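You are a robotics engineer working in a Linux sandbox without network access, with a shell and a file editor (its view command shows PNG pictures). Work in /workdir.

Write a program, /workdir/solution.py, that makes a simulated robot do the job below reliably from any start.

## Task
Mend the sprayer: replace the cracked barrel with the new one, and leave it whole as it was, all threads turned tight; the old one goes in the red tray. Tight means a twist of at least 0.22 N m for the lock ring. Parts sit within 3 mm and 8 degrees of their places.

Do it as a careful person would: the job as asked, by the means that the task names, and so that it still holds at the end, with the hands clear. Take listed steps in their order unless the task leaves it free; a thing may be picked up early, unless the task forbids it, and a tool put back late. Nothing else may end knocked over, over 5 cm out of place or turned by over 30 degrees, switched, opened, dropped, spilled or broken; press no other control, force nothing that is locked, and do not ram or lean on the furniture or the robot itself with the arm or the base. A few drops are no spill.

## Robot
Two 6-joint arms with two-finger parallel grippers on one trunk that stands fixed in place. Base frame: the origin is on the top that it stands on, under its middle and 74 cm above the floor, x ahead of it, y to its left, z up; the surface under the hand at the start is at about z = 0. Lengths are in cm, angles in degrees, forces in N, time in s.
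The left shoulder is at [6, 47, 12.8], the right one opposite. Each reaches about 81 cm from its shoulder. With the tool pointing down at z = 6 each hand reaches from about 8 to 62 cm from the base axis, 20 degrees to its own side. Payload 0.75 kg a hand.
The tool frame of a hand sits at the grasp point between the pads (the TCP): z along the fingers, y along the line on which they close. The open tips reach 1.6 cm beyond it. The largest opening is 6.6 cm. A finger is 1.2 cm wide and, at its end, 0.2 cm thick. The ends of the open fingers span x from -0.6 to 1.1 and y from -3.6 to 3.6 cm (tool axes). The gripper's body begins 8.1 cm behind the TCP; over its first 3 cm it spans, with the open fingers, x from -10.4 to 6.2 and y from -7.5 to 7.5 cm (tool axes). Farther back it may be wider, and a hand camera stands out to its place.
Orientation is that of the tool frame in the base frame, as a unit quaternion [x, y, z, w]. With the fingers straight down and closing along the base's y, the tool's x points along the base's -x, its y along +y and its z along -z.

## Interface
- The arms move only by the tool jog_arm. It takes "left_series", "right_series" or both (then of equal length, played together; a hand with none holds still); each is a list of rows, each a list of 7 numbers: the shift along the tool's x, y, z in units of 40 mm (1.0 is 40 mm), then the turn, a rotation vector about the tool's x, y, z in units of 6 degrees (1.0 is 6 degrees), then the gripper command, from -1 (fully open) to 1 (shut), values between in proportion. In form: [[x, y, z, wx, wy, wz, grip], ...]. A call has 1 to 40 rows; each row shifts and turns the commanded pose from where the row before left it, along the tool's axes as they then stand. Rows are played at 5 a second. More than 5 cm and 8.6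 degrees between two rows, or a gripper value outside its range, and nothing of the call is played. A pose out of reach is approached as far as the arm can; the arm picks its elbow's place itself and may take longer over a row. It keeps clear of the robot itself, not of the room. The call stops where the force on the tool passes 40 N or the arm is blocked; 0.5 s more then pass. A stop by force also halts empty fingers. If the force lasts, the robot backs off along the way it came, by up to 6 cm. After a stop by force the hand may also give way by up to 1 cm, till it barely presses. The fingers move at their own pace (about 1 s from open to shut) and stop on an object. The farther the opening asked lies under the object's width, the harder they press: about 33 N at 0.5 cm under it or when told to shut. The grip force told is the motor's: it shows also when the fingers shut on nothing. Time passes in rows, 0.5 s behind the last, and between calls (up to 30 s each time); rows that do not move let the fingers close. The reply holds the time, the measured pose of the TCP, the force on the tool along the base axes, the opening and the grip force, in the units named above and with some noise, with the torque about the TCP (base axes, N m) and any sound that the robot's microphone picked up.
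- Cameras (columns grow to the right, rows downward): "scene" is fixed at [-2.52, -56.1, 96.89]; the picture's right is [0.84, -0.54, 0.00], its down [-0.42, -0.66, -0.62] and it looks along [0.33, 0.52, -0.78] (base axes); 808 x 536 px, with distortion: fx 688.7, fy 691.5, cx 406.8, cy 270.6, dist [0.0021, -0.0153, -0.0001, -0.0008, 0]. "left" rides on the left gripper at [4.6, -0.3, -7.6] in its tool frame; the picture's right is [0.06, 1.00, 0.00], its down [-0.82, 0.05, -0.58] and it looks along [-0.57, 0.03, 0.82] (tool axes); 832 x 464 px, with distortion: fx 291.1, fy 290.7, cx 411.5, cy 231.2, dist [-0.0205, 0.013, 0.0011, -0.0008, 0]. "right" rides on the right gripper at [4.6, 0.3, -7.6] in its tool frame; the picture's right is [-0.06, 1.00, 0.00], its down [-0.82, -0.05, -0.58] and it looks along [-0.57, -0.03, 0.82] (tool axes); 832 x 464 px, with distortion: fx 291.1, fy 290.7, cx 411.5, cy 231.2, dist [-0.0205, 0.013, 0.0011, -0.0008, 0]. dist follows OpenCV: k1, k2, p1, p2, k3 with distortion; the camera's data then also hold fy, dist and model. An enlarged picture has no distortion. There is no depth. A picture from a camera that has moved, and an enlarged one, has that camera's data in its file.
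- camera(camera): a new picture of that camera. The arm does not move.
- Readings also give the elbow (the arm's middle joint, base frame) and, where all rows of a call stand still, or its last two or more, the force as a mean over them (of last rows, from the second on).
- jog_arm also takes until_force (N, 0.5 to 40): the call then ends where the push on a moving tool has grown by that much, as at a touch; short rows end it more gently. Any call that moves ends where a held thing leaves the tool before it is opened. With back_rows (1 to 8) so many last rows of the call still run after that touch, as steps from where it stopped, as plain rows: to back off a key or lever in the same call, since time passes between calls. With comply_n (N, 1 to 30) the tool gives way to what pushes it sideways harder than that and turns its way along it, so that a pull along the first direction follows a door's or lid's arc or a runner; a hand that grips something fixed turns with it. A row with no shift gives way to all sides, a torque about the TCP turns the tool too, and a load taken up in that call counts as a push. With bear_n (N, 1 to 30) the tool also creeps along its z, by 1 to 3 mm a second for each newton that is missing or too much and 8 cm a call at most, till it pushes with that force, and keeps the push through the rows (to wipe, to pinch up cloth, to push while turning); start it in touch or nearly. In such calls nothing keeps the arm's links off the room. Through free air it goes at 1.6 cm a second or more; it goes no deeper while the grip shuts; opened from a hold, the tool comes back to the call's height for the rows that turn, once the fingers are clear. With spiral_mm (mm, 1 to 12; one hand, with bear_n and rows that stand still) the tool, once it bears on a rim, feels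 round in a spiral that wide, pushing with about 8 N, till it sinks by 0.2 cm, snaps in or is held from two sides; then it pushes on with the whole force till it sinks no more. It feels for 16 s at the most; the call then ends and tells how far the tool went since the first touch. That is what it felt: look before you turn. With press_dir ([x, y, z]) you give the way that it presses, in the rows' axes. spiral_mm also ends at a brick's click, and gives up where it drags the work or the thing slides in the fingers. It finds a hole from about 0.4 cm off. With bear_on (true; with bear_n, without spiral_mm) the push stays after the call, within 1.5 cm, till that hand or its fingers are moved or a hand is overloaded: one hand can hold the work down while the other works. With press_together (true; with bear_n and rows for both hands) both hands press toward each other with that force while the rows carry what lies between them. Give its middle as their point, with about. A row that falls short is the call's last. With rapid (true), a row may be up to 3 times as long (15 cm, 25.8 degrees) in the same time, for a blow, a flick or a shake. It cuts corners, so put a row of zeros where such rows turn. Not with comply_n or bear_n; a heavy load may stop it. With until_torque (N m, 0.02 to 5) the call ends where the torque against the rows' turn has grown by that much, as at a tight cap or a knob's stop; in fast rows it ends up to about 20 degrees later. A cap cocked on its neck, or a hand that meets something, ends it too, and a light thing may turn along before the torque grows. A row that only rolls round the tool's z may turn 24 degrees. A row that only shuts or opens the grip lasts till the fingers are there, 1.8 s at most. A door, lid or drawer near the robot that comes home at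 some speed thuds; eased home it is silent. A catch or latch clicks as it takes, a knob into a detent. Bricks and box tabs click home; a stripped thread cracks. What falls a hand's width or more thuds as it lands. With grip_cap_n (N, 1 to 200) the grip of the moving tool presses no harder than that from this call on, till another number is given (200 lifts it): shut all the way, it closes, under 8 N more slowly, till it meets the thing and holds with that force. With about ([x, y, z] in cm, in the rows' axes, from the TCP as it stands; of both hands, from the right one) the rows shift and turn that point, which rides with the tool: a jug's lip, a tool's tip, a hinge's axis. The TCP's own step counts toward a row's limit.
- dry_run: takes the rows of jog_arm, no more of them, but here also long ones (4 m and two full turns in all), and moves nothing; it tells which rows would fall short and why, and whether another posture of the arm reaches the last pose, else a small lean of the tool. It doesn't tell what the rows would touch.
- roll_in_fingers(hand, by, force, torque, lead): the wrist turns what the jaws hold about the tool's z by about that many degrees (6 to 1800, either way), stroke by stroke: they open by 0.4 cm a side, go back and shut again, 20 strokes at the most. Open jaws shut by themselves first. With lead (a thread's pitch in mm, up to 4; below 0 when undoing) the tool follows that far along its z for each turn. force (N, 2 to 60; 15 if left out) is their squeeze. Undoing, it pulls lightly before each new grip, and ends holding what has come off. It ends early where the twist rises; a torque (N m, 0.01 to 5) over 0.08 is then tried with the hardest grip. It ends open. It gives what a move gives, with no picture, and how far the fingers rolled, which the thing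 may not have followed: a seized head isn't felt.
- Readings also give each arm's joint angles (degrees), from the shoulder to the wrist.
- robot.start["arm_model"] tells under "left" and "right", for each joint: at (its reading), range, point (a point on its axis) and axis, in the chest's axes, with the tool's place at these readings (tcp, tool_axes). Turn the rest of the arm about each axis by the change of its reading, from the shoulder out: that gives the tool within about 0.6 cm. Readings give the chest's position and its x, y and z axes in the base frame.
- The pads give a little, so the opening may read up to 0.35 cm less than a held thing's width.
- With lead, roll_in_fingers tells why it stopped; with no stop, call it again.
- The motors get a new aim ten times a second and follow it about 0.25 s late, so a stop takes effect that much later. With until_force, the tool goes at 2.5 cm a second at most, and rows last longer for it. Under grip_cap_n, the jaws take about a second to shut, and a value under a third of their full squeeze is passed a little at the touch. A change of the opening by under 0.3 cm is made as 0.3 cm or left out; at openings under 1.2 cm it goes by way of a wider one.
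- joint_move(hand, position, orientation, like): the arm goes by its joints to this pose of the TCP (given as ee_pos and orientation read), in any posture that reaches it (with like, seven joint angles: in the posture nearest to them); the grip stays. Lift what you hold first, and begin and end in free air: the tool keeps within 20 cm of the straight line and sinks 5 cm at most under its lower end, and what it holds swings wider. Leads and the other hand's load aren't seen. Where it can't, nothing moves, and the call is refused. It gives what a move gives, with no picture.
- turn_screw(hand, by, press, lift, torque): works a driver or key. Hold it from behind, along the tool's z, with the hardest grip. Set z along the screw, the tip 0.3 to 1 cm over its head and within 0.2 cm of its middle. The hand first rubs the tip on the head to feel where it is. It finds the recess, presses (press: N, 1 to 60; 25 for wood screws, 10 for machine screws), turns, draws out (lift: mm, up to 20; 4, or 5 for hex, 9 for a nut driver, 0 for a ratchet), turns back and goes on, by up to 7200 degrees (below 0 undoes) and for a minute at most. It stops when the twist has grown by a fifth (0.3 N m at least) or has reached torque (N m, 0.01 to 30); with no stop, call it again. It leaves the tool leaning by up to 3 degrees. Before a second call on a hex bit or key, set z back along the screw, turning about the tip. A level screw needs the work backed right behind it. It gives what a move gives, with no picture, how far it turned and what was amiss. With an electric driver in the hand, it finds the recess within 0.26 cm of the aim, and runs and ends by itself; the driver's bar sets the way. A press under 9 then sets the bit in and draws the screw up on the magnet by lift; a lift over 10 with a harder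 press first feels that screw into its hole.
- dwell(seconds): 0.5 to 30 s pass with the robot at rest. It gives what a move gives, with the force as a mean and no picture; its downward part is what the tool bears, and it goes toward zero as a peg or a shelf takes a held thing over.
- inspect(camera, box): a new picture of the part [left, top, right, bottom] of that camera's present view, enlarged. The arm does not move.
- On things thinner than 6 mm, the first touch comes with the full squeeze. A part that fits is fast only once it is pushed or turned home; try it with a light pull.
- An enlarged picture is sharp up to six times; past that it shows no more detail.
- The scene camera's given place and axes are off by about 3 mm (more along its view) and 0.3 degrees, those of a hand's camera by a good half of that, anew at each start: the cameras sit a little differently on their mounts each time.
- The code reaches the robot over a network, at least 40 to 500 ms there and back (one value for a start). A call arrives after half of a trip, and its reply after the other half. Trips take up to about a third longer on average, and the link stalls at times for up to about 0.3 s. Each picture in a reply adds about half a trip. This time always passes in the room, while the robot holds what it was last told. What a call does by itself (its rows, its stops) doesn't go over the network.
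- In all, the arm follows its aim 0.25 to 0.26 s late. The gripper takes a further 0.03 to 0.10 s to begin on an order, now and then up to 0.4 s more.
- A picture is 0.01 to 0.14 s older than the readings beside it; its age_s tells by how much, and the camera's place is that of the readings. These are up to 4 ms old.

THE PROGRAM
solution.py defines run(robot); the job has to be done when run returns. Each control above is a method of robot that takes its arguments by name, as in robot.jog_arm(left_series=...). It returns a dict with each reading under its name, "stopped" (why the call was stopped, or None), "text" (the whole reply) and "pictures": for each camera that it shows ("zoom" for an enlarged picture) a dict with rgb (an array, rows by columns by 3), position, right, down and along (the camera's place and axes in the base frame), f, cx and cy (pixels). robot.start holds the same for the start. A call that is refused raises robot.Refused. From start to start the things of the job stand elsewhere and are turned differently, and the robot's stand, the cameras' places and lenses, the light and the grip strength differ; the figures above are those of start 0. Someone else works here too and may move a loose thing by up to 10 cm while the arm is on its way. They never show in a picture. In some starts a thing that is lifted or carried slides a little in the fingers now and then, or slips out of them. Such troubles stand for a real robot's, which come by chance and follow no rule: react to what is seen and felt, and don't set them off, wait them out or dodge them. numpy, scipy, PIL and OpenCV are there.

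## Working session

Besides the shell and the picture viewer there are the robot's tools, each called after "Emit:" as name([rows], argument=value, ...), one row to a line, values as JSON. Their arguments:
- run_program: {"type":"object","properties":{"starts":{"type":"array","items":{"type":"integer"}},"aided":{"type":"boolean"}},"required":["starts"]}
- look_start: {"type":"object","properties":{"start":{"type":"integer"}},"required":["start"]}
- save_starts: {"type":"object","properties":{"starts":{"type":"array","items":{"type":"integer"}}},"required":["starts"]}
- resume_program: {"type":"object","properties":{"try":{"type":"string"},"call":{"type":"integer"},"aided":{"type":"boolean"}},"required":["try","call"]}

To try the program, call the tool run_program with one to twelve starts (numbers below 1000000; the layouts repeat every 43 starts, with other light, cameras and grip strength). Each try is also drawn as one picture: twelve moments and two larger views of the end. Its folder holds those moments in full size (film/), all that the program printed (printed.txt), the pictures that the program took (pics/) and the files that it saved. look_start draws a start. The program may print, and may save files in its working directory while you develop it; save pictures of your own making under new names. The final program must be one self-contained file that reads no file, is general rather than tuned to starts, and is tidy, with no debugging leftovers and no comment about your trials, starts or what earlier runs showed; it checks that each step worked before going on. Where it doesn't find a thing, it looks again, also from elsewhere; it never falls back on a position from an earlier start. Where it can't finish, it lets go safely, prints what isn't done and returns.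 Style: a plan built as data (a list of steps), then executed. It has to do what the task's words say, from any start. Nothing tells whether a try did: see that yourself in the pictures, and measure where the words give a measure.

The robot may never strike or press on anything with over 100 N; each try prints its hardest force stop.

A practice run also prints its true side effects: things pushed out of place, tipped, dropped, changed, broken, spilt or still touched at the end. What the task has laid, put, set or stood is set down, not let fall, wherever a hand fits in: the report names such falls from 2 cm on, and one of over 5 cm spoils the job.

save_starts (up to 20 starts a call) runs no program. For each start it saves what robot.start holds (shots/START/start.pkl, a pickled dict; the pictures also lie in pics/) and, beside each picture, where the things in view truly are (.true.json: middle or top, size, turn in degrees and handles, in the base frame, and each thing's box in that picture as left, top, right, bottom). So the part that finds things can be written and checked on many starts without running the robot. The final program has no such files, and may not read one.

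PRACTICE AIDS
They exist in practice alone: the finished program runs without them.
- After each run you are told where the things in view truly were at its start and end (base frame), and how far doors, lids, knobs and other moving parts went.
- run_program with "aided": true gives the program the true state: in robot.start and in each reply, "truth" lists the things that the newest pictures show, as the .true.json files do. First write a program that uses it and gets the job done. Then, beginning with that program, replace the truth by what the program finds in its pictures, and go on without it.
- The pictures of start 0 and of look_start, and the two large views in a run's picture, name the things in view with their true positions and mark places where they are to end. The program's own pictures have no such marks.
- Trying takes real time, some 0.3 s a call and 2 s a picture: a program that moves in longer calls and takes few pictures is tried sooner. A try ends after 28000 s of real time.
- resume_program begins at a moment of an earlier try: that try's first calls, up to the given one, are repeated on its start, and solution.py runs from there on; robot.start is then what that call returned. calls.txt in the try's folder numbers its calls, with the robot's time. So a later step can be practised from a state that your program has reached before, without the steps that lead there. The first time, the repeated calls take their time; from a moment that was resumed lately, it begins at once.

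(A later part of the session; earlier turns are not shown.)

```bash
cd /workdir; cat src/j_sprayer.py src/k_job.py
```

```text
# ---------------------------------------------------------------- holding the sprayer

HANDLE_GRASPS = [Pose(HANDLE_BAR, pointing(180 + aside, pitch)).backed(0.2)
                 for aside in range(-75, 76, 15) for pitch in (15, 25, 35, 45)]
# What the right hand has to keep out of: the sprayer but for its bar, and the left hand turning over it.
ROUND_THE_HANDLE = BODY + HANDLE[:2] + lathe("black", (15, 3.5), (22.5, 7.0), (22.5, 11.0), (45, 11.0))


def on_table(pose):
    return standing(*pose.p[:2], pose.yaw)


class Holding(Handling):
    """The right hand slides the sprayer to where the left can work on it from above, and steadies it."""

    first_place = steadying = None  # where the sprayer stood, and the right hand's pose as it steadies it

    def survey(self):
        for arm in self.arms:
            self.go_home(arm)
        self.overlook(SPRAYER, TRAY, NEW_BARREL)
        for arm in (self.right, self.left):
            self.find(SPRAYER, [arm])
        self.find(TRAY, [self.left])
        self.find(NEW_BARREL)
        self.overlook()

    def room_for_sprayer(self, spots, but=()):
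        return np.minimum(self.bench.free_within[cells(spots)] + 0.5,
                          self.bench.distances(spots + UP, [SPRAYER, *but])) - SPRAYER.radius

    def scraping(self, targets):
        """By how much the sprayer would come too near something on its straight way to each target."""
        start = self.sprayer.p * (1, 1, 0)
        way = start + np.linspace(0, 1, 16)[:, None, None] * (targets - start)
        room = self.room_for_sprayer(way, [NEW_BARREL] * (self.work_place is None))
        wanted = np.minimum(2.0, room[0] + 0.2 * np.linalg.norm(way - start, axis=2))
        return (wanted - room).max(axis=0).clip(0)

    def rate_handle_grasps(self, target, but=()):
        arm, rows = self.right, []
        for grasp in HANDLE_GRASPS:
            rows.append([(self.sprayer @ grasp).backed(7)]
                        + [self.sprayer.toward(target, share) @ grasp for share in np.linspace(0, 1, 5)])
        ratings = self.rate(arm, rows, [SPRAYER, *but], HANDLE_OPENING)
        for k in np.flatnonzero(np.isfinite(ratings)):
            balls = arm.balls(postures_for(arm.side, rows[k])[-1], HANDLE_OPENING)[0]
            gaps = distance_to(ROUND_THE_HANDLE, target, balls[:, :3]) - balls[:, 3]
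            room = min(gaps[:10].min() + 1.5, gaps[10:].min())
            ratings[k] += (min(room, ROOMY) - ROOMY if room > 1 else -np.inf) - abs(HANDLE_GRASPS[k].axis[1])
        return ratings

    def choose_work_place(self):
        """The first choice is made before the new barrel is moved out of the way, and so ignores it."""
        spots = np.vstack([self.sprayer.p * (1, 1, 0), GRID[::2, ::2].reshape(-1, 3)])
        reach = self.left.reach_to(spots)
        headroom = np.minimum(self.bench.distances(spots + 27 * UP, [SPRAYER]), self.bench.room_at(spots + 27 * UP))
        spots = spots[(reach > 28) & (reach < 45.5) & (headroom > 13)]
        costs = (0.1 * np.linalg.norm(spots - self.sprayer.p, axis=1) + 2 * self.scraping(spots)
                 + 0.4 * (self.left.reach_to(spots) - 41).clip(0))
        cases = [(cost + abs(turned) / 30, *spot[:2], self.sprayer.yaw + turned)
                 for cost, spot in zip(costs, spots) for turned in (0, -35, 35, -70, 70)]
        ways = []
        for cost, *place in sorted(cases)[:300]:
            if best_way(ways)[0] > ROOMY - 1 - cost:
                break
            ratings = self.rate_handle_grasps(standing(*place), [NEW_BARREL] * (self.work_place is None))
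            ways.append((ratings.max() - cost, standing(*place)))
        if not np.isfinite(best_way(ways)[0]):
            raise Trouble("there is no place where both hands reach the sprayer")
        self.work_place = best_way(ways)[1]

    def grip_handle(self):
        self.right.shut(200)
        if not self.right.grips(HANDLE_WIDTH):
            raise Trouble("the fingers didn't close on the sprayer's handle")
        self.right.load, self.steadying = SPRAYER, self.right.pose

    def slide(self, target):
        arm, start = self.right, on_table(self.sprayer)
        grasp = start.inverse() @ arm.pose
        legs = int(np.divide(start.gap(target), (5, 15)).max()) + 1
        for share in np.arange(1, legs + 1) / legs:
            arm.move(start.toward(target, share) @ grasp)
            self.bench.places[SPRAYER], self.steadying = on_table(arm.pose @ grasp.inverse()), arm.pose
            if not arm.grips(HANDLE_WIDTH):
                raise Trouble("the sprayer's handle has slipped")

    def sight_sprayer(self, radius):
        view = self.sight(self.left, SPRAYER, radius)
        if not view:
            raise Trouble("the left hand's camera doesn't find the sprayer")
        return view

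    def stand_afresh(self):
        """Let the sprayer come to rest on its foot under the left hand's camera, and grip it as it stands."""
        self.right.open(HANDLE_OPENING)
        self.sight_sprayer(3.0)
        self.grip_handle()

    def take_handle(self, target):
        """Grip the handle in the way that best suits a slide to `target`."""
        arm, planned, ratings = self.right, self.sprayer, self.rate_handle_grasps(target)
        if not np.isfinite(ratings.max()):
            raise Trouble("the right hand doesn't get to the sprayer's handle")
        grasp = HANDLE_GRASPS[ratings.argmax()]
        arm.opening = HANDLE_OPENING
        self.travel(arm, (planned @ grasp).backed(7))
        if not self.sight(arm, SPRAYER, 3.0) or not self.sprayer.is_near(planned, 3.0, 15):
            raise Trouble("the sprayer isn't where it was")
        self.first_place = self.first_place or on_table(self.sprayer)
        arm.move((self.sprayer @ grasp).backed(2.5))
        arm.settle(self.sprayer @ grasp, 0.2)
        self.grip_handle()

    def hold_sprayer(self):
        if self.right.load is SPRAYER:
            return
        self.go_home(self.left)
        self.overlook()
        self.choose_work_place()
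        self.take_handle(self.work_place)
        self.slide(self.work_place)
        self.go_to_look(self.left, SPRAYER, self.sprayer(SPRAYER.middle))
        self.stand_afresh()
        if self.left.reach_to(self.sprayer.p) > 47:
            self.let_go_of_sprayer()
            raise Trouble("the sprayer didn't come along")

    def put_sprayer_back(self):
        """Slide it to where it stood, or as far as that way is still free."""
        self.go_home(self.left)
        self.overlook(TRAY)
        way = [on_table(self.sprayer).toward(self.first_place, share) for share in np.linspace(0, 1, 20)]
        room = self.bench.distances(np.array([place.p for place in way]) + UP, [SPRAYER])
        blocked = np.flatnonzero(room < min(room[0], SPRAYER.radius) - 1)
        target = way[max(blocked[0] - 4, 0) if len(blocked) else -1]
        if not self.sprayer.is_near(target, 2.0, 8):
            if self.right.load is not SPRAYER:
                self.take_handle(target)
            self.slide(target)
        self.let_go_of_sprayer()
        self.find(SPRAYER, [self.right])
        if not self.sprayer.is_near(target, 3.0, 18):
            raise Trouble("the sprayer isn't back in its place")


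# ---------------------------------------------------------------- the job

WIND, STROKE = 150, 280  # how far the wrist is wound back for a stroke of the ring, and the stroke
COCKED_BEFORE = 420  # a ring that binds before it has turned so far is cocked on its thread
TIGHT_TWIST, BINDING_TWIST = 0.33, 0.18  # N m, over the wrist's own friction
OVERHEAD = 29.0  # a height at which the fingers clear whatever may stand in the sprayer
ATTEMPTS = 5


class Job(Holding):
    """Taking the pump apart and putting it together, with the left hand from above.
    Each step begins with no part in hand, and may be begun again after a mishap."""

    wound = THREAD_TURN  # how far the lock ring is on its thread

    def seat_of(self, part):
        return part.seat + (part is RING) * THREAD_PITCH * np.clip(THREAD_TURN - self.wound, 0, THREAD_TURN) / 360

    def in_line(self, height, wind=0):
        """A part's pose on the sprayer's axis: always turned the same way to it, unless the wrist is to be wound."""
        heading = bearing(self.work_place.p - self.left.shoulder) + wind
        return (self.sprayer @ Pose(height * UP)).turned(heading - (self.sprayer if wind else self.work_place).yaw)

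    def load_height(self):
        return (self.sprayer.inverse() @ self.left.load_pose).p[2]

    def come_over(self, pose):
        """Bring the left hand over the sprayer and see that it stands square on its foot."""
        self.travel(self.left, pose)
        view = self.sight_sprayer(2.0)
        if self.sprayer.tilt > 1.5 or self.sprayer.p[2] > 0.35:
            self.stand_afresh()
            view = self.sight_sprayer(1.5)
        return view

    def grip_in_sprayer(self, part, wind=0):
        """Bring the open fingers down round a part that is in the sprayer, and shut them."""
        def goal():
            return self.in_line(self.bench.fitted[part], wind) @ grasp

        self.hold_sprayer()
        arm, top = self.left, max(height + each.height for each, height in self.bench.fitted.items())
        grasp = part.grasp().shifted(-part.grasp().p * (1, 1, 0) * (part is RING))
        over = top + 2.4 - goal().p[2]
        arm.opening = OPEN
        self.come_over(goal().raised(over + 1.5))
        arm.move(goal().raised(over))
        self.sight_sprayer(0.8)
        arm.move(goal().raised(1.0))
        arm.settle(goal(), 0.2)
        self.close_on(arm, part, grasp)

    def leave_in_sprayer(self, part, height):
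        self.left.load, self.bench.fitted[part] = None, height
        self.left.open()
        self.left.move(self.left.pose.raised(min(5, OVERHEAD - self.left.pose.p[2])))

    def eases_to(self, height, slack):
        """Creep along the sprayer's axis till the load's foot is within `slack` of a height. Where it binds,
        turn it a little at a time: a barrel's facets pass the neck only at every 30 degrees."""
        arm, sense = self.left, np.sign(height - self.load_height())
        way, step = sense * self.sprayer.axis, -np.copysign(4.0, arm.posture[5])
        for _ in range(5):
            arm.creep(way, abs(height - self.load_height()) + slack, 4.0)
            if sense * (height - self.load_height()) < slack:
                return True
            if not any(arm.bear(4.0, 1.4, way, step) > 0.45 for _ in range(9)):
                break
        return False

    def lift_out(self, part):
        self.left.load = part
        self.bench.fitted.pop(part, None)
        if self.load_height() < part.mouth and not self.eases_to(part.mouth + 0.1, 0.1):
            self.leave_in_sprayer(part, self.load_height())
            raise Trouble(f"the {part.name} sticks in the sprayer")
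        self.left.move(self.left.pose.raised(max(part.mouth + 2.5 - self.load_height(), 0)))

    def spot_in_sprayer(self, view, part):
        """Note at what height a view shows a part in the sprayer: in its seat, caught above it, or not there."""
        self.bench.fitted.pop(part, None)
        fits, seat = [], self.seat_of(part)
        for height in np.arange(seat, part.mouth + 0.5, 0.8):
            guess = self.sprayer @ Pose(height * UP)
            fit = fit_outline(view, part.shape, guess, guess(part.middle), (0.2, 0.3, 3, 0.1), 0.6, self.bench.placed())
            middle = self.sprayer.inverse()(fit.pose(part.middle)) - part.middle
            if fit.quality > 0.7 and length(middle[:2]) < 0.8:
                seated = abs(middle[2] - seat) < 0.3 + 0.035 * part.height and fit.pose.tilt < 6
                fits.append((fit.quality + 0.1 * seated, seat if seated else middle[2]))
        if fits:
            self.bench.fitted[part] = max(fits)[1]

    def look_for(self, part):
        """Find a part that has got away: it has fallen into the sprayer, or else onto the table."""
        if part not in self.bench.fitted and part not in self.bench.places:
            if length((self.bench.lost.get(part, self.sprayer).p - self.sprayer.p)[:2]) < 9:
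                self.hold_sprayer()
                self.spot_in_sprayer(self.come_over(self.in_line(part.mouth + 2) @ part.grasp()), part)
            if part not in self.bench.fitted:
                self.find(part)

    def draw_out(self, part):
        self.grip_in_sprayer(part)
        self.lift_out(part)

    def remove(self, part):
        self.look_for(part)
        if part in self.bench.fitted:
            self.draw_out(part)
            self.park(self.left)

    def turn_ring(self, angle, rate, **options):
        """Returns whether a stop on torque came."""
        start = self.left.posture[5]
        try:
            return self.left.roll(angle, rate, **options)
        finally:
            self.wound += self.left.posture[5] - start
            self.bench.fitted[RING] = self.seat_of(RING)

    def wind_back(self, sense):
        self.left.roll(-sense * WIND - self.left.posture[5])

    def ring_comes_off(self):
        """Lift the gripped ring a little and see whether it comes by itself. If not, let it down again."""
        arm, start = self.left, self.left.pose
        arm.load, height = RING, self.bench.fitted.pop(RING)
        arm.move(start.raised(1.8).turned(STROKE - 2 * WIND), CREEP)
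        self.check_hold(arm, self.sight_sprayer(1.5), free=False)
        if self.load_height() > height + 0.6:
            return True
        arm.move(Pose(start.p, arm.pose.R), CREEP)
        return False

    def unscrew(self):
        self.look_for(RING)
        while RING in self.bench.fitted:
            if self.wound < -3 * STROKE:
                self.wound = 0
                raise Trouble("the lock ring doesn't come off")
            self.grip_in_sprayer(RING, -WIND)
            self.turn_ring(-30, 3.0)
            self.turn_ring(30 - STROKE, 14.0)
            if self.wound < -60 and self.ring_comes_off():
                self.lift_out(RING)
                return self.park(self.left)
            self.leave_in_sprayer(RING, self.seat_of(RING))
            self.wind_back(-1)

    def place_in_tray(self, arm, part, hold):
        """Where in the tray an arm can best stand a part: (rating, pose)."""
        cases = list(itertools.product((0, -1.5, 1.5), (0, -3.5, 3.5), range(0, 360, 30)))
        return self.ways_down(arm, part, hold, [self.bench.places[TRAY] @ standing(*case, TRAY_FLOOR) for case in cases],
                              [0.2 * length(case[:2]) for case in cases], into=TRAY)

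    def put_in_tray(self, arm):
        for _ in range(3):
            tray = self.bench.places[TRAY]
            rating, place = self.place_in_tray(arm, arm.load, arm.hold)
            if not np.isfinite(rating):
                break
            self.travel(arm, (place @ arm.hold.inverse()).raised(6))
            view = self.sight(arm, TRAY, 3.0)
            if not view:
                self.find(TRAY, [arm])
            elif length((self.bench.places[TRAY].p - tray.p)[:2]) < 2:
                self.check_hold(arm, view)
                return self.set_down(arm, place.shifted((self.bench.places[TRAY].p - tray.p) * (1, 1, 0)))
        raise Trouble(f"the {arm.side} hand doesn't get to the tray")

    def is_in_tray(self, part):
        self.find(TRAY)
        self.find(part)
        middle = self.bench.places[TRAY].inverse()(self.bench.places[part](part.middle))
        return (np.abs(middle) < (3.8, 6.3, 6.8)).all()

    def keep_in_tray(self, part):
        for _ in range(3):
            if self.is_in_tray(part):
                return
            self.put_in_tray(self.take_for(part, self.place_in_tray))
        raise Trouble(f"the {part.name} doesn't stay in the tray")

    def discard(self, part):
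        self.look_for(part)
        if part in self.bench.fitted:
            self.draw_out(part)
            self.put_in_tray(self.left)
        self.keep_in_tray(part)

    def insert(self, part):
        """Line the load up with the sprayer's axis and lower it till it bears on its seat.
        Where it lands higher, try again a little aside."""
        def goal(height):
            return self.in_line(height).shifted(aside) @ arm.hold.inverse()

        arm, seat = self.left, self.seat_of(part)
        for count in range(5):
            aside = spin(137 * count) @ (0.06 * count, 0, 0)
            self.check_hold(arm, self.come_over(goal(part.mouth + 2.5)))
            arm.settle(goal(part.mouth + 1.8), 0.3)
            self.check_hold(arm, self.sight_sprayer(0.6))
            arm.settle(goal(part.mouth + 0.9), 0.13)
            if self.eases_to(seat, 0.55):
                return self.leave_in_sprayer(part, seat)
            self.lift_out(part)
        raise Trouble(f"the {part.name} doesn't go in")

    def take_from_table(self, part):
        self.bring(part)
        self.hold_sprayer()
        rating, *way = best_way(self.grasps(self.left, part, [0]))
        if not np.isfinite(rating):
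            self.let_go_of_sprayer()
            raise Trouble(f"the right hand is in the way of the {part.name}")
        self.pick_up(self.left, part, *way)

    def install(self, part):
        self.look_for(part)
        if part not in self.bench.fitted:
            self.take_from_table(part)
        elif self.bench.fitted[part] != self.seat_of(part):
            self.draw_out(part)
        else:
            return
        self.insert(part)
        self.spot_in_sprayer(self.sight_sprayer(0.8), part)
        if self.bench.fitted.get(part) != self.seat_of(part):
            raise Trouble(f"the {part.name} isn't in its seat")

    def resists(self, twist):
        """Turn the ring on by single degrees to see whether its twist rises so far."""
        for _ in range(35):
            self.turn_ring(1.0, 1.0)
            if self.left.twist > twist:
                return True
        return False

    def tightening_stroke(self, frictions):
        """Turn the ring on, pressing it onto its thread at first, later slowly. Returns whether it has come to a stop."""
        arm = self.left
        while arm.posture[5] < STROKE - WIND - 10:
            early, left = self.wound < COCKED_BEFORE, STROKE - WIND - arm.posture[5]
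            if early:
                stopped = self.turn_ring(min(left, 70), 10.0, until_torque=0.14, bear_n=3.0)
            else:
                stopped = self.turn_ring(min(left, 45), 3.0, until_torque=0.12)
            friction = np.median(frictions) if frictions else 0.1
            if not stopped and arm.twist < friction + 0.15:
                frictions.append(arm.twist)
            elif self.resists(friction + (BINDING_TWIST if early else TIGHT_TWIST)):
                return True
        return False

    def tighten(self):
        self.install(RING)
        self.wound, frictions = max(self.wound, 0), []
        while self.wound < THREAD_TURN + 2 * STROKE:
            self.grip_in_sprayer(RING, WIND)
            stopped = self.tightening_stroke(frictions)
            self.leave_in_sprayer(RING, self.seat_of(RING))
            if stopped and self.wound > COCKED_BEFORE:
                return
            if stopped:
                break
            self.wind_back(1)
        self.wound = min(self.wound, THREAD_TURN)
        self.unscrew()
        raise Trouble("the lock ring didn't run true on its thread")

    def stand_clear(self):
        for arm in self.arms:
            self.go_home(arm)

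    def recover(self):
        """After a mishap: the sprayer is let down, a part that is still in hand is set down, and empty fingers draw back."""
        if self.right.load is SPRAYER and self.right.pose.gap(self.steadying)[0] > 2:
            self.right.move(self.steadying)
        for arm in self.arms:
            over_sprayer = arm is self.left and self.work_place and length((arm.pose.p - self.sprayer.p)[:2]) < 5
            if arm.holds_part:
                if over_sprayer:
                    self.lift_out(arm.load)
                arm.move(arm.pose.raised(max(3 - arm.load_pose.p[2], 0)))
                self.overlook()
                self.park(arm, haste=0.1)
            elif arm.load is not SPRAYER or not arm.grips(HANDLE_WIDTH):
                if isinstance(arm.load, Part):
                    self.bench.lost[arm.load] = arm.load_pose
                arm.load = None
                arm.open()
                if over_sprayer or arm.pose.p[2] < 21:
                    arm.move(arm.pose.backed(OVERHEAD - arm.pose.p[2] if over_sprayer else 5))
        if self.right.load is not SPRAYER:
            self.find(SPRAYER)

    def give_up(self):
        for step in (self.recover, self.let_go_of_sprayer, self.stand_clear):
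            try:
                step()
            except Trouble as trouble:
                print("while letting go:", trouble)


PLAN = [
    ("look over the table", Job.survey),
    ("choose a place to work", Job.choose_work_place),
    ("bring the new barrel within reach", Job.bring, NEW_BARREL),
    ("slide the sprayer there and steady it", Job.hold_sprayer),
    ("take off the dosing cup", Job.remove, CUP),
    ("take out the plunger", Job.remove, PLUNGER),
    ("unscrew the lock ring", Job.unscrew),
    ("put the cracked barrel in the red tray", Job.discard, OLD_BARREL),
    ("put in the new barrel", Job.install, NEW_BARREL),
    ("put on the lock ring", Job.install, RING),
    ("turn the lock ring tight", Job.tighten),
    ("put in the plunger", Job.install, PLUNGER),
    ("put on the dosing cup", Job.install, CUP),
    ("slide the sprayer back", Job.put_sprayer_back),
    ("see that the cracked barrel is still in the tray", Job.keep_in_tray, OLD_BARREL),
    ("take the hands clear", Job.stand_clear),
]


def carry_out(job, steps):
    for index, (name, action, *arguments) in enumerate(steps):
        for attempt in range(ATTEMPTS):
            try:
                if attempt:
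                    job.recover()
                action(job, *arguments)
                break
            except Trouble as trouble:
                print(f"{name}: {trouble}")
        else:
            job.give_up()
            print("not done:", "; ".join(step[0] for step in steps[index:]))
            return
        print("done:", name)


def run(robot):
    carry_out(Job(robot), PLAN)
```

```bash
cd /workdir; cat dev/build.py dev/tail.py dev/mock.py
```

```text
"""build.py final | build.py [resume=RUN,STEP] [upto=N] [exp=FILE]"""
import sys,glob,pickle
src=''.join(open(f).read() for f in sorted(glob.glob('/workdir/src/*.py')))
o=dict(a.split('=') for a in sys.argv[1:] if '=' in a)
if 'final' not in sys.argv:
    res=None
    if 'resume' in o:
        r,k=o['resume'].split(','); r=r.split('.'); res=(glob.glob('/workdir/runs/%03d_start%s'%(int(r[0]),r[1] if r[1:] else '*'))[0],int(k))
    src+=f"\nRESUME={res}\nUPTO={o.get('upto')}\n"+open('/workdir/dev/tail.py').read()+(open(o['exp']).read() if 'exp' in o else '')
    if res:
        d=res[0]; print('resume',d.split('/')[-1],'call',pickle.load(open(d+'/points.pkl','rb'))[res[1]][0])
compile(src,'solution.py','exec'); open('/workdir/solution.py','w').write(src); print(src.count('\n'),'lines')


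# ======================= development harness (never part of the final program) =======================
import io as _io, pickle as _pk, time as _tm, glob as _gl, traceback as _tb, sys as _sys
np.set_printoptions(precision=2, suppress=True, linewidth=200)
_G = globals()
_THINGS = {t.name: t for t in (SPRAYER, TRAY, OLD_BARREL, NEW_BARREL, RING, PLUNGER, CUP)}
_TN = {SPRAYER: 'hand sprayer', TRAY: 'red tray', OLD_BARREL: 'cracked barrel', NEW_BARREL: 'barrel', RING: 'lock ring', PLUNGER: 'pump plunger', CUP: 'dosing cup'}
class _S: robot = None; job = None; depth = 0; fits = []; pic = -1; truth = {}; t0 = _tm.time()
class _Rec:
    def __init__(s, robot, n0=0):
        s.r = robot; s.start = robot.start; s.Refused = robot.Refused; s.n = n0; s.log = []; s.time = robot.start.get('time', 0)
    def __getattr__(s, name):
        f = getattr(s.r, name)
        def g(**kw):
            s.n += 1
            try: r = f(**kw)
            except s.Refused as e:
                s.log.append((s.n, name, kw, str(e))); _p('REFUSED', name, e); raise
            s.time = r.get('time', s.time)
            c = {k: v for k, v in r.items() if k != 'pictures'}
            c['pictures'] = {k: {**p, 'rgb': cv2.imencode('.png', np.asarray(p['rgb']), [cv2.IMWRITE_PNG_COMPRESSION, 1])[1]} for k, p in (r.get('pictures') or {}).items()}
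            if c['pictures']:
                _S.pic = s.n; _S.truth = {t['name']: t for t in r.get('truth') or []}
            s.log.append((s.n, name, kw, c))
            extra = [l for l in r['text'].split('\n') if l and not l.startswith(('left_', 'right_', 'chest', 'time')) and 'joints allow' not in l and not l.startswith('stops so far')]
            if extra and name not in ('camera', 'inspect'): _p('  NOTE', name, extra)
            return r
        return g
_TR = []
def _p(*a): _TR.append(' '.join(map(str, ('%3d %6.1f %s' % (_S.robot.n, _S.robot.time, ' ' * _S.depth), *a))))
_print = print
def _print2(*a):
    _p('PRINT', *a)
    if not str(a[0]).startswith('done'): _print(*a)
def _f(x):
    if isinstance(x, Pose): return '<%s y%.0f t%.1f>' % (x.p, x.yaw, x.tilt)
    if isinstance(x, Thing): return x.name
    if isinstance(x, Arm): return x.side[0].upper()
    if isinstance(x, Fit): return 'q%.2f s%.2f %s' % (x.quality, x.share, _f(x.pose))
    if isinstance(x, View): return 'view'
    if isinstance(x, float): return '%.2f' % x
    if isinstance(x, (list, tuple)): return '[' + ' '.join(map(_f, x)) + ']'
    return str(x)
def _trace(cls, name, after=None, enter=True):
    if not hasattr(cls, name): return
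    f = getattr(cls, name)
    def g(self, *a, **k):
        if enter: _p(name, *map(_f, ((self,) if isinstance(self, Arm) else ()) + a))
        _S.depth += 1; n = _S.robot.n
        try: r = f(self, *a, **k)
        except Trouble as e:
            if not hasattr(e, 'told'): _p('TROUBLE', e); e.told = 1
            raise
        finally: _S.depth -= 1
        if after: after(self, r, _S.robot.n - n, *a, **k)
        return r
    setattr(cls, name, g)
def _state(arm): return '%s w%.2f F%s tw%.2f q6 %.1f' % (arm.pose.p, arm.read('grip_width'), np.array(arm.read('contact_force')), arm.twist, arm.posture[5])
def _tr(thing):
    t = _S.truth.get(_TN[thing])
    return 'TRUE %s y%.0f t%d' % (t['centre'], t['yaw'], t.get('tilt', 0)) if t else ''
def _mid(thing, pose): return pose(vec(.12, 0, 7.9) if thing is SPRAYER else thing.middle)
_fo = fit_outline
def fit_outline(view, shape, guess, pivot, freedom, radius, others=()):
    r = _fo(view, shape, guess, pivot, freedom, radius, others)
    if not _S.__dict__.get('hunting'): _keep(view, shape, guess, r, others, (pivot, freedom, radius))
    return r
def _keep(view, shape, guess, r, others, args):
    _S.fits.append(dict(n=_S.pic, cam=view.pose, blocked=cv2.imencode('.png', view.blocked_at.clip(0, 255).astype(np.uint8))[1], shape=shape, guess=guess, fit=r, others=others, args=args))
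_hunt = Bench.hunt
def _hunt2(self, view, thing, within):
    _S.hunting = True; t = _tm.time()
    try: r = _hunt(self, view, thing, within)
    finally: _S.hunting = False
    _p('hunt', thing.name, _f(r), '%.1fs' % (_tm.time() - t)); _keep(view, self.shape(thing), r.pose, r, self.placed(thing), None); return r
Bench.hunt = _hunt2
for _n in 'find pick_up set_down park bring slide grip_in_sprayer lift_out ring_comes_off eases_to take_handle insert recover look_for stand_afresh put_in_tray give_up let_go_of_sprayer'.split(): _trace(Job, _n)
_trace(Job, 'cross', lambda s, r, n, arm, goal: _p('travel', _f(arm), _f(goal), 'off', arm.pose.p - goal.p, '%.1f' % arm.pose.gap(goal)[1], 'q', arm.posture.round()), False)
_trace(Job, 'locate', lambda s, r, n, view, thing, radius, **k: _p('locate', thing.name, 'm%.2f q%.2f s%.2f' % (r.merit, r.quality, r.share), _mid(thing, r.pose), 'y%.1f t%.1f' % (r.pose.yaw, r.pose.tilt), _tr(thing)), False)
def _hold(s, r, n, arm, view, **k):
    F = [f['fit'] for f in _S.fits if f['n'] == _S.pic and f['shape'] is arm.load.shape]; b = max(F, key=lambda f: f.support + 3 * (f is F[0]))
    _p('hold', 'q%.2f s%.2f /%d' % (b.quality, b.share, len(F)), 'foot', arm.hold.p, 'axis', arm.hold.axis * 57.3, 'mid', _mid(arm.load, arm.load_pose), _tr(arm.load), 'h %.2f' % (s.sprayer.inverse() @ arm.load_pose).p[2])
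_trace(Job, 'check_hold', _hold, False)
_trace(Job, 'spot_in_sprayer', lambda s, r, n, view, part: _p('spot', part.name, s.bench.fitted.get(part), ' '.join('q%.2f h%.2f t%.0f;' % (f['fit'].quality, s.sprayer.inverse()(f['fit'].pose(part.middle))[2] - part.middle[2], f['fit'].pose.tilt) for f in _S.fits if f['n'] == _S.pic and f['shape'] is part.shape), _tr(part)), False)
_trace(Job, 'is_in_tray', lambda s, r, n, part: _p('in tray', r, s.bench.places[TRAY].inverse()(s.bench.places[part](part.middle))), False)
_trace(Job, 'tightening_stroke', lambda s, r, n, fr: _p('stroke', r, 'wound %.0f' % s.wound, np.array(fr)), False)
_trace(Job, 'choose_work_place', lambda s, r, n: _p('work place', _f(s.work_place), 'back', s.bench.back), False)
_trace(Arm, 'learn', lambda s, r, n, *a: _p('errors', _f(s), s.errors), False)
_trace(Arm, 'settle', lambda s, r, n, goal, *a, **k: _p('settle', _f(s), n, 'calls off', s.pose.p - goal.p, '%.1f' % s.pose.gap(goal)[1]), False)
for _n in ('shut', 'open', 'roll', 'bear'): _trace(Arm, _n, (lambda _n: lambda s, r, n, *a, **k: _p(_n, _f(s), _f([x for x in a if not isinstance(x, np.ndarray)]), _f(r), _state(s)))(_n), False)
class _P(_pk.Pickler):
    def persistent_id(s, o):
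        if isinstance(o, Thing): return ('thing', o.name)
        if isinstance(o, _Rec): return ('robot', '')
        if isinstance(o, type) and _G.get(o.__name__) is o and o.__module__ == __name__: return ('class', o.__name__)
    def reducer_override(s, o):
        if type(o).__module__ == __name__ and not isinstance(o, type) and hasattr(o, '__dict__'): return (object.__new__, (type(o),), {k: v for k, v in o.__dict__.items() if k not in ('room',)})
        return NotImplemented
class _U(_pk.Unpickler):
    def persistent_load(s, i): return _THINGS[i[1]] if i[0] == 'thing' else _S.robot if i[0] == 'robot' else _G[i[1]]
def _dumps(o): b = _io.BytesIO(); _P(b).dump(o); return b.getvalue()
def _loads(b): return _U(_io.BytesIO(b)).load()
def run(robot):
    points = {}; _G['print'] = _print2
    if RESUME:
        n, blob = _pk.load(open(RESUME[0] + '/points.pkl', 'rb'))[RESUME[1]]
        _S.robot = _Rec(robot, n); job = _loads(blob); job.bench.redraw()
    else:
        _S.robot = _Rec(robot); job = Job(_S.robot); job.left.readings.pop('pictures', 0); _p('mounts', job.left.mount_error, job.right.mount_error)
    first = RESUME[1] if RESUME else 0
    def marked(k, action):
        def g(job, *a):
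            job.left.readings.pop('pictures', 0)
            if k not in points: points[k] = (_S.robot.n, _dumps(job))
            _p('=== STEP', k, PLAN[k][0], 'real %.0f s' % (_tm.time() - _S.t0))
            return getattr(job, action.__name__)(*a) if action.__name__ != 'g' else action(job, *a)
        return g
    try:
        carry_out(job, [(st[0], marked(k, st[1]), *st[2:]) for k, st in enumerate(PLAN)][first:UPTO])
        if 'experiment' in _G: experiment(job)
    except Exception: print(_tb.format_exc())
    finally:
        _p('END real %.0f s cpu %.0f s' % (_tm.time() - _S.t0, _tm.process_time()))
        open('trace.txt', 'w').write('\n'.join(_TR) + '\n'); _pk.dump(points, open('points.pkl', 'wb')); _pk.dump(_S.robot.log, open('calls.pkl', 'wb')); open('fits.pkl', 'wb').write(_dumps(_S.fits))
"""kinematic mock: exact arms, perfect sight, synthetic chart; tests the planner.  mock.py starts [-v] [-j seed]"""
import sys,os
os.environ['OMP_NUM_THREADS']='1'; os.environ['OPENBLAS_NUM_THREADS']='1'
from load import *
import traceback
V='-v' in sys.argv
EXTRA={4:('red tray',(31.7,7.3),-112),11:('red tray',(32.6,5.6),-84),12:('red tray',(28,12),-98)}
class Mock:
    class Refused(Exception): pass
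    def __init__(s,n,seed=0):
        s.start=st=start(n); s.T=T=truths(n); s.q={h:qof(st,h) for h in('left','right')}; s.w={h:6.6 for h in s.q}; s.t=0; s.calls=0; s.pics=0; s.jm=0; s.worst=(9,'')
        if n in EXTRA and 'red tray' not in T: T['red tray']=dict(centre=[*EXTRA[n][1],1.2],yaw=EXTRA[n][2])
        s.true={SPRAYER:standing(*T['hand sprayer']['centre'][:2],T['hand sprayer']['yaw']),TRAY:standing(*T['red tray']['centre'][:2],T['red tray']['yaw'])}
        b=T['barrel']; s.true[NEW_BARREL]=NEW_BARREL.resting(*b['centre'][:2],90 if b['tilt']>45 else 0,{5:180,17:90}.get(n,0))
        v=View(st['pictures']['scene']); b=Bench(); b.places=dict(s.true)
        for h in s.q: v.block_by_balls(arm_balls(h,s.q[h],6.6)[0]+(0,0,0,.6))
        b.chart(v,'scene'); g=np.where(b.charts['scene']==UNSEEN,BARE,b.charts['scene'])
        for k,t in T.items():
            if k.startswith(('trap','lure')): g[np.hypot(GRID_X-t['centre'][0],GRID_Y-t['centre'][1])<t['size'][0]/2+1]=WHITE if 'bucket' in k else CLUTTER
        s.g=g
        if seed:
            r=np.random.default_rng(seed*100+n)
            for _ in range(1000):
                th=[NEW_BARREL,NEW_BARREL,TRAY,SPRAYER][r.integers(4)]; p=s.true[th]; c=p(th.middle)+np.r_[r.uniform(-9,9,2),0]
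                q=th.resting(*c[:2],[0,90][r.random()<.6],r.uniform(0,360)) if th is NEW_BARREL else standing(*c[:2],p.yaw+r.uniform(-35,35))
                b.places={k:x for k,x in s.true.items() if k is not th}; b.charts['scene']=g; b.back=47; b.redraw()
                pts=q(np.vstack([so.outline(vec(0,0,50),1.)[0] for so in th.shape]))
                if b.distances(pts).min()>1.5 and b.free_within[cells(pts)].min()>0.9 and pts[:,0].min()>3: s.true[th]=q; s.note='%s->%s t%.0f'%(th.name,c.round(),q.tilt); break
    def reply(s):
        r={'stopped':None,'text':''}
        for h,q in s.q.items():
            P=tool_at(h,q); r.update({h+'_ee_pos':P.p,h+'_orientation':Rotation.from_matrix(P.R).as_quat(),h+'_joint angles':np.insert(q*MIRRORS[h],2,0),h+'_grip_width':s.w[h],h+'_moment':-(.6 if hasattr(s,'job') and s.job.wound>700 else .05)*P.axis})
        return r
    def jog_arm(s,**k):
        h='left' if 'left_series' in k else 'right'; arm=getattr(s.job,h); s.calls+=1; s.t+=.7
        for r in k[h+'_series']:
            r=np.array(r); s.t+=.2
            assert length(r[:3])*4<=5 and (length(r[3:6])*6<=8.6 or (not r[:5].any() and abs(r[5])<=4)),r
            P=tool_at(h,s.q[h])@Pose(r[:3]*4,turn(r[3:6]*6))
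            if 'press_dir' in k: P=P@Pose(np.array(k['press_dir'])*.08*k['bear_n'])
            if isinstance(arm.load,Part):
                f=P@arm.hold; d=f(arm.load.middle)-s.true[SPRAYER].p
                floor=(15.2 if arm.load is RING else arm.load.seat) if length(d[:2])<2 else (0 if f.tilt<45 else 1.5)
                if f.p[2]<floor: P=P.raised(floor-f.p[2])
            W=[JOINT_LOW.copy(),JOINT_HIGH.copy()]; JOINT_LOW[:]-=6; JOINT_HIGH[:]+=6.5
            q=posture_for(h,P); JOINT_LOW[:],JOINT_HIGH[:]=W
            if q is None: return {**s.reply(),'stopped':'out of reach'}
            assert abs(q-s.q[h]).max()<45,(q,s.q[h])
            s.q[h]=q; s.w[h]=(1-r[6])*3.3 if r[6]<1 else s.width if s.w[h]>4.9 or s.w[h]>s.width+2 else s.w[h]
            if arm.load and arm.hold and (arm.load is not SPRAYER or r[6]==1): s.true[arm.load]=P@arm.hold
        return {**s.reply(),'stopped':'torque' if 'until_torque' in k and s.job.wound>700 else None}
    def joint_move(s,hand,position,orientation,like):
        s.jm+=1; s.t+=4; q=posture_for(hand,Pose(position,Rotation.from_quat(orientation).as_matrix()).raised(-.8),np.delete(like,2)*MIRRORS[hand]); s.q[hand]=q; return s.reply()
class MJ(Job):
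    def view(s,arm=None): s.robot.pics+=1; return 1
    def sight(s,arm,thing,radius): s.robot.pics+=1; s.bench.note(thing,as_it_rests(thing,s.robot.true[thing])); return 1
    def overlook(s,*things):
        s.robot.pics+=1
        for t in things: s.bench.places[t]=s.robot.true[t]
        s.bench.charts['scene']=s.robot.g; s.bench.redraw()
    def check_hold(s,arm,view,free=True): pass
    def close_on(s,arm,part,grasp): s.robot.width=part.width; Job.close_on(s,arm,part,grasp); s.story.append('%s%d'%(arm.side[0].upper(),round(180-angle_between(grasp.axis,UP)))) if part is NEW_BARREL else 0
    def grip_handle(s): s.robot.width=1.4; Job.grip_handle(s); s.right.hold=s.right.pose.inverse()@s.robot.true[SPRAYER]
    def spot_in_sprayer(s,v,p): s.bench.fitted[p]=s.seat_of(p)
    def set_down(s,arm,place): s.story.append('%s(%.0f,%.0f)'%(arm.load.name.split()[-1][:2],*place.p[:2])); Job.set_down(s,arm,place)
    def route(s,arm,*ends):
        t=time.time(); c=Job.route(s,arm,*ends); s.robot.jm=max(s.robot.jm,time.time()-t)
        if c is not None: s.sf=[max(s.shortfall(arm,c[k:k+2],ends) for k in range(len(c)-1))]
        return c
    def cross(s,arm,goal):
        s.sf=[]; Job.cross(s,arm,goal); s.robot.worst=min(s.robot.worst,(-min(s.sf),s.step))
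        if V: print('   travel',arm.side,goal.p,arm.posture.round(),len(s.sf),min(s.sf))
Arm.camera_view=lambda s,p: 1
JOINT_PLAY[:]=0
Bench_chart=Bench.chart
Bench.chart=lambda s,v,k: None if v==1 else Bench_chart(s,v,k)
if __name__=='__main__':
  a=[x for x in sys.argv[1:] if x!='-v']; seeds=eval(a[1]) if len(a)>1 else [0]
  for seed in seeds:
    for n in eval(a[0]):
        m=Mock(n,seed); m.start={**m.start,**m.reply()}; j=m.job=MJ(m); j.story=[]; t0=time.time(); o='ok'
        try:
            for k,(name,act,*args) in enumerate(PLAN):
                j.step=k
                if V: print(name)
                getattr(j,act.__name__)(*args)
                if act.__name__=='hold_sprayer': g=j.right.hold.inverse(); j.story.append('S(%.0f,%.0f)->W(%.0f,%.0f) r%.0f a%.0f p%.0f'%(*j.first_place.p[:2],*j.work_place.p[:2],j.left.reach_to(j.work_place.p),wrap(bearing(g.axis)-180),angle_between(g.axis,UP)-90))
        except Trouble as e: o='TROUBLE step %d %s'%(k,e)
        except Exception: o=traceback.format_exc()
        print(n,seed,getattr(m,'note',''),o,'| t%.0f calls%d pics%d jm%d cpu%.0f worst %.1f@%s |'%(m.t,m.calls,m.pics,m.jm,time.time()-t0,*m.worst),' '.join(j.story),flush=True)
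```

```bash
cd /workdir/dev; (timeout 500 python3 mock.py "range(0,5)" > ../tmp/m1.txt 2>&1 &) ; timeout 500 python3 mock.py "range(5,10)" > ../tmp/m2.txt 2>&1; sleep 5; cat ../tmp/m1.txt ../tmp/m2.txt | cut -c1-260; cat r16.py r14.py r15.py
```

```text
0 0  ok | t470 calls227 pics66 jm0 cpu8 worst -0.3@13 | R15 ba(10,11) S(31,8)->W(28,13) r40 a0 p15 cu(12,23) pl(32,47) ri(14,1) ba(37,30) L0
1 0  ok | t486 calls227 pics66 jm0 cpu5 worst -0.5@9 | L15 ba(8,21) S(25,7)->W(22,9) r41 a-15 p15 cu(32,47) pl(34,19) ri(28,59) ba(31,33) L0
2 0  ok | t481 calls235 pics66 jm0 cpu4 worst -0.4@11 | R15 ba(10,11) S(44,-8)->W(36,19) r41 a0 p15 cu(18,25) pl(44,35) ri(30,39) ba(23,9) L0
3 0  ok | t478 calls231 pics66 jm0 cpu6 worst -0.4@6 | R25 ba(6,15) S(34,-6)->W(22,9) r41 a-0 p15 cu(28,35) pl(20,27) ri(32,47) ba(33,18) L0
4 0  ok | t483 calls233 pics66 jm0 cpu4 worst -0.4@5 | R25 ba(4,15) S(23,-14)->W(14,7) r41 a0 p15 cu(18,25) pl(30,23) ri(28,35) ba(32,7) L0
5 0  ok | t474 calls227 pics66 jm0 cpu11 worst -0.7@0 | R55 ba(10,13) S(31,8)->W(28,13) r40 a0 p15 cu(16,25) pl(32,47) ri(14,3) ba(33,31) L0
6 0  ok | t482 calls232 pics66 jm0 cpu4 worst -0.4@6 | L15 ba(26,31) S(23,-6)->W(14,7) r41 a15 p15 cu(2,21) pl(16,25) ri(32,43) ba(28,16) L0
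7 0  ok | t471 calls227 pics66 jm0 cpu4 worst -0.5@11 | L0 ba(34,17) S(23,3)->W(18,9) r40 a15 p15 cu(4,21) pl(20,27) ri(32,49) ba(33,33) L0
8 0  ok | t492 calls229 pics66 jm0 cpu8 worst -0.6@0 | L15 ba(6,17) S(26,1)->W(22,9) r41 a-0 p15 cu(30,37) pl(30,25) ri(28,59) ba(16,28) L0
9 0  ok | t473 calls227 pics66 jm0 cpu4 worst -0.4@7 | R25 ba(8,13) S(28,6)->W(26,11) r41 a15 p15 cu(42,19) pl(16,25) ri(32,45) ba(35,31) L0
exec(open('dsl.py').read())
R=pickle.load(open('../tmp/hunt0.pkl','rb'))+pickle.load(open('../tmp/hunt1.pkl','rb'))
F=sorted([r for r in R if not r['good'] and r['s']>.3 and r['frng']<46 and r['q']*min(1,.4+r['s'])>.66],key=lambda r:-r['m'])[:12]
M=[r for r in R if r['seen'] and not r['good'] and r['t']=='dosing cup'][:8]
ims=[];L=[]
for r in F+M:
    e=[e for e in _loads(open(r['file'],'rb').read()) if e['n']==r['n']][0]; t=_THINGS[r['t']]; v=vw(e)
    miss=any(r is m for m in M) and len(ims)>=len(F)
    P=standing(*e['all'][_TN[t]]['centre'][:2]) if miss and _TN[t] in e['all'] else Pose(*r['pose'])
    im=v.rgb[:,:,::-1].copy(); E_=Edges(v,t.shape,P); c=v.project(P(t.middle)); k=400/(16*v.scale(P(t.middle)))
    A=np.array([[k,0,200-k*c[0]],[0,k,150-k*c[1]]]); im=cv2.warpAffine(im,A,(400,300),flags=cv2.INTER_CUBIC)
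    for u in E_.pixels@A[:,:2].T+A[:,2]: cv2.circle(im,(int(u[0]),int(u[1])),1,(0,255,0),-1)
    ims.append(im); L.append('%s %s/%d %s q%.2f s%.2f r%.0f'%('MISS' if miss else 'FALSE',r['run'],r['n'],r['t'][-4:],r['q'],r['s'],r['frng']))
sheet(ims,'/workdir/tmp/a.png',5,400,L)
"""hunts: part in view (last known up to 10 cm off) or not"""
exec(open('dsl.py').read())
rng=np.random.default_rng(int(sys.argv[1])); part=int(sys.argv[1]); rows=[]
files=sorted(glob.glob('/workdir/tmp/ds/2*.pkl'))+sorted(glob.glob('/workdir/tmp/ds_s/2*.pkl'))
for fn in files[part::2]:
    for e in _loads(open(fn,'rb').read()):
        if not e['args'] or e['args'][1][3]!=6 or e['fit'].quality<.7: continue
        far=e['camera']=='scene' or e['args'][2]>=3
        if rng.random()>(.9 if far else .12): continue
        v=vw(e)
        for t in (RING,CUP,PLUNGER,NEW_BARREL):
            b=FB(e); T=e['all'].get(_TN[t]); known=b.places.pop(t,None)
            if T and T['centre'][2]>8: continue
            if t is not RING and rng.random()>(.9 if t is CUP else .3): continue
            if known is None and T is None and t is not RING: continue
            c=np.array(T['centre']) if T else known(t.middle) if known else vec(25,25,1)
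            seen=bool(v.shows(c[None])[0]) and np.isinf(cast(b.placed(),v.pose.p,unit(c-v.pose.p)[None])[0][0]) and (T or known) is not None
            b.lost[t]=standing(*(c+spin(rng.random()*360)@(10*rng.random()**.5,0,0))[:2])
            t0=time.time(); f=FR(b).locate(v,t,3.,True); d=f.pose(t.middle)-c
            good=length(d[:2])<3 and (T or known) is not None; tilt=T.get('tilt',0) if T else 0
            rows.append(dict(run=e['run'],n=e['n'],cam=e['camera'],t=t.name,seen=seen,good=good,way=abs(f.pose.tilt-tilt)<25,m=f.merit,q=f.quality,s=f.share,d=length(d[:2]),rng=length(c-v.pose.p),frng=length(f.pose(t.middle)-v.pose.p),tilt=f.pose.tilt,dt=time.time()-t0,at=f.pose(t.middle),file=fn,pose=(f.pose.p,f.pose.R)))
pickle.dump(rows,open('../tmp/hunt%d.pkl'%part,'wb'))
import pickle,numpy as np
np.set_printoptions(precision=2,suppress=True)
R=pickle.load(open('../tmp/hunt0.pkl','rb'))+pickle.load(open('../tmp/hunt1.pkl','rb'))
for t in ('lock ring','dosing cup','plunger','new barrel'):
  for sc in (True,False):
    S=[r for r in R if r['t']==t and (r['cam']=='scene')==sc]
    if not S: continue
    G=[r for r in S if r['good'] and r['s']>.3]; F=[r for r in S if not r['good'] and r['s']>.3]
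    print(t,'scene' if sc else 'hand','n',len(S),'in view',sum(r['seen'] for r in S),'found',sum(r['seen'] for r in G),'wrong way',sum(not r['way'] for r in G),'merit',np.percentile([r['m'] for r in G] or [0],[0,10,25,50]),'false',np.sort([r['m'] for r in F])[::-1][:10],'n>.5',sum(r['m']>.5 for r in F),'dt %.1f'%np.mean([r['dt'] for r in S]))
    print('   missed',' '.join('%s/%d r%.0f m%.2f;'%(r['run'],r['n'],r['rng'],r['m']) for r in S if r['seen'] and not r['good'])[:600])
    print('   false',' '.join('%s/%d d%.0f q%.2f s%.2f t%.0f r%.0f;'%(r['run'],r['n'],r['d'],r['q'],r['s'],r['tilt'],r['frng']) for r in sorted(F,key=lambda r:-r['m'])[:8]))
```

```bash
cd /workdir/dev; python3 build.py; python3 r16.py
```

```text
2033 lines
```

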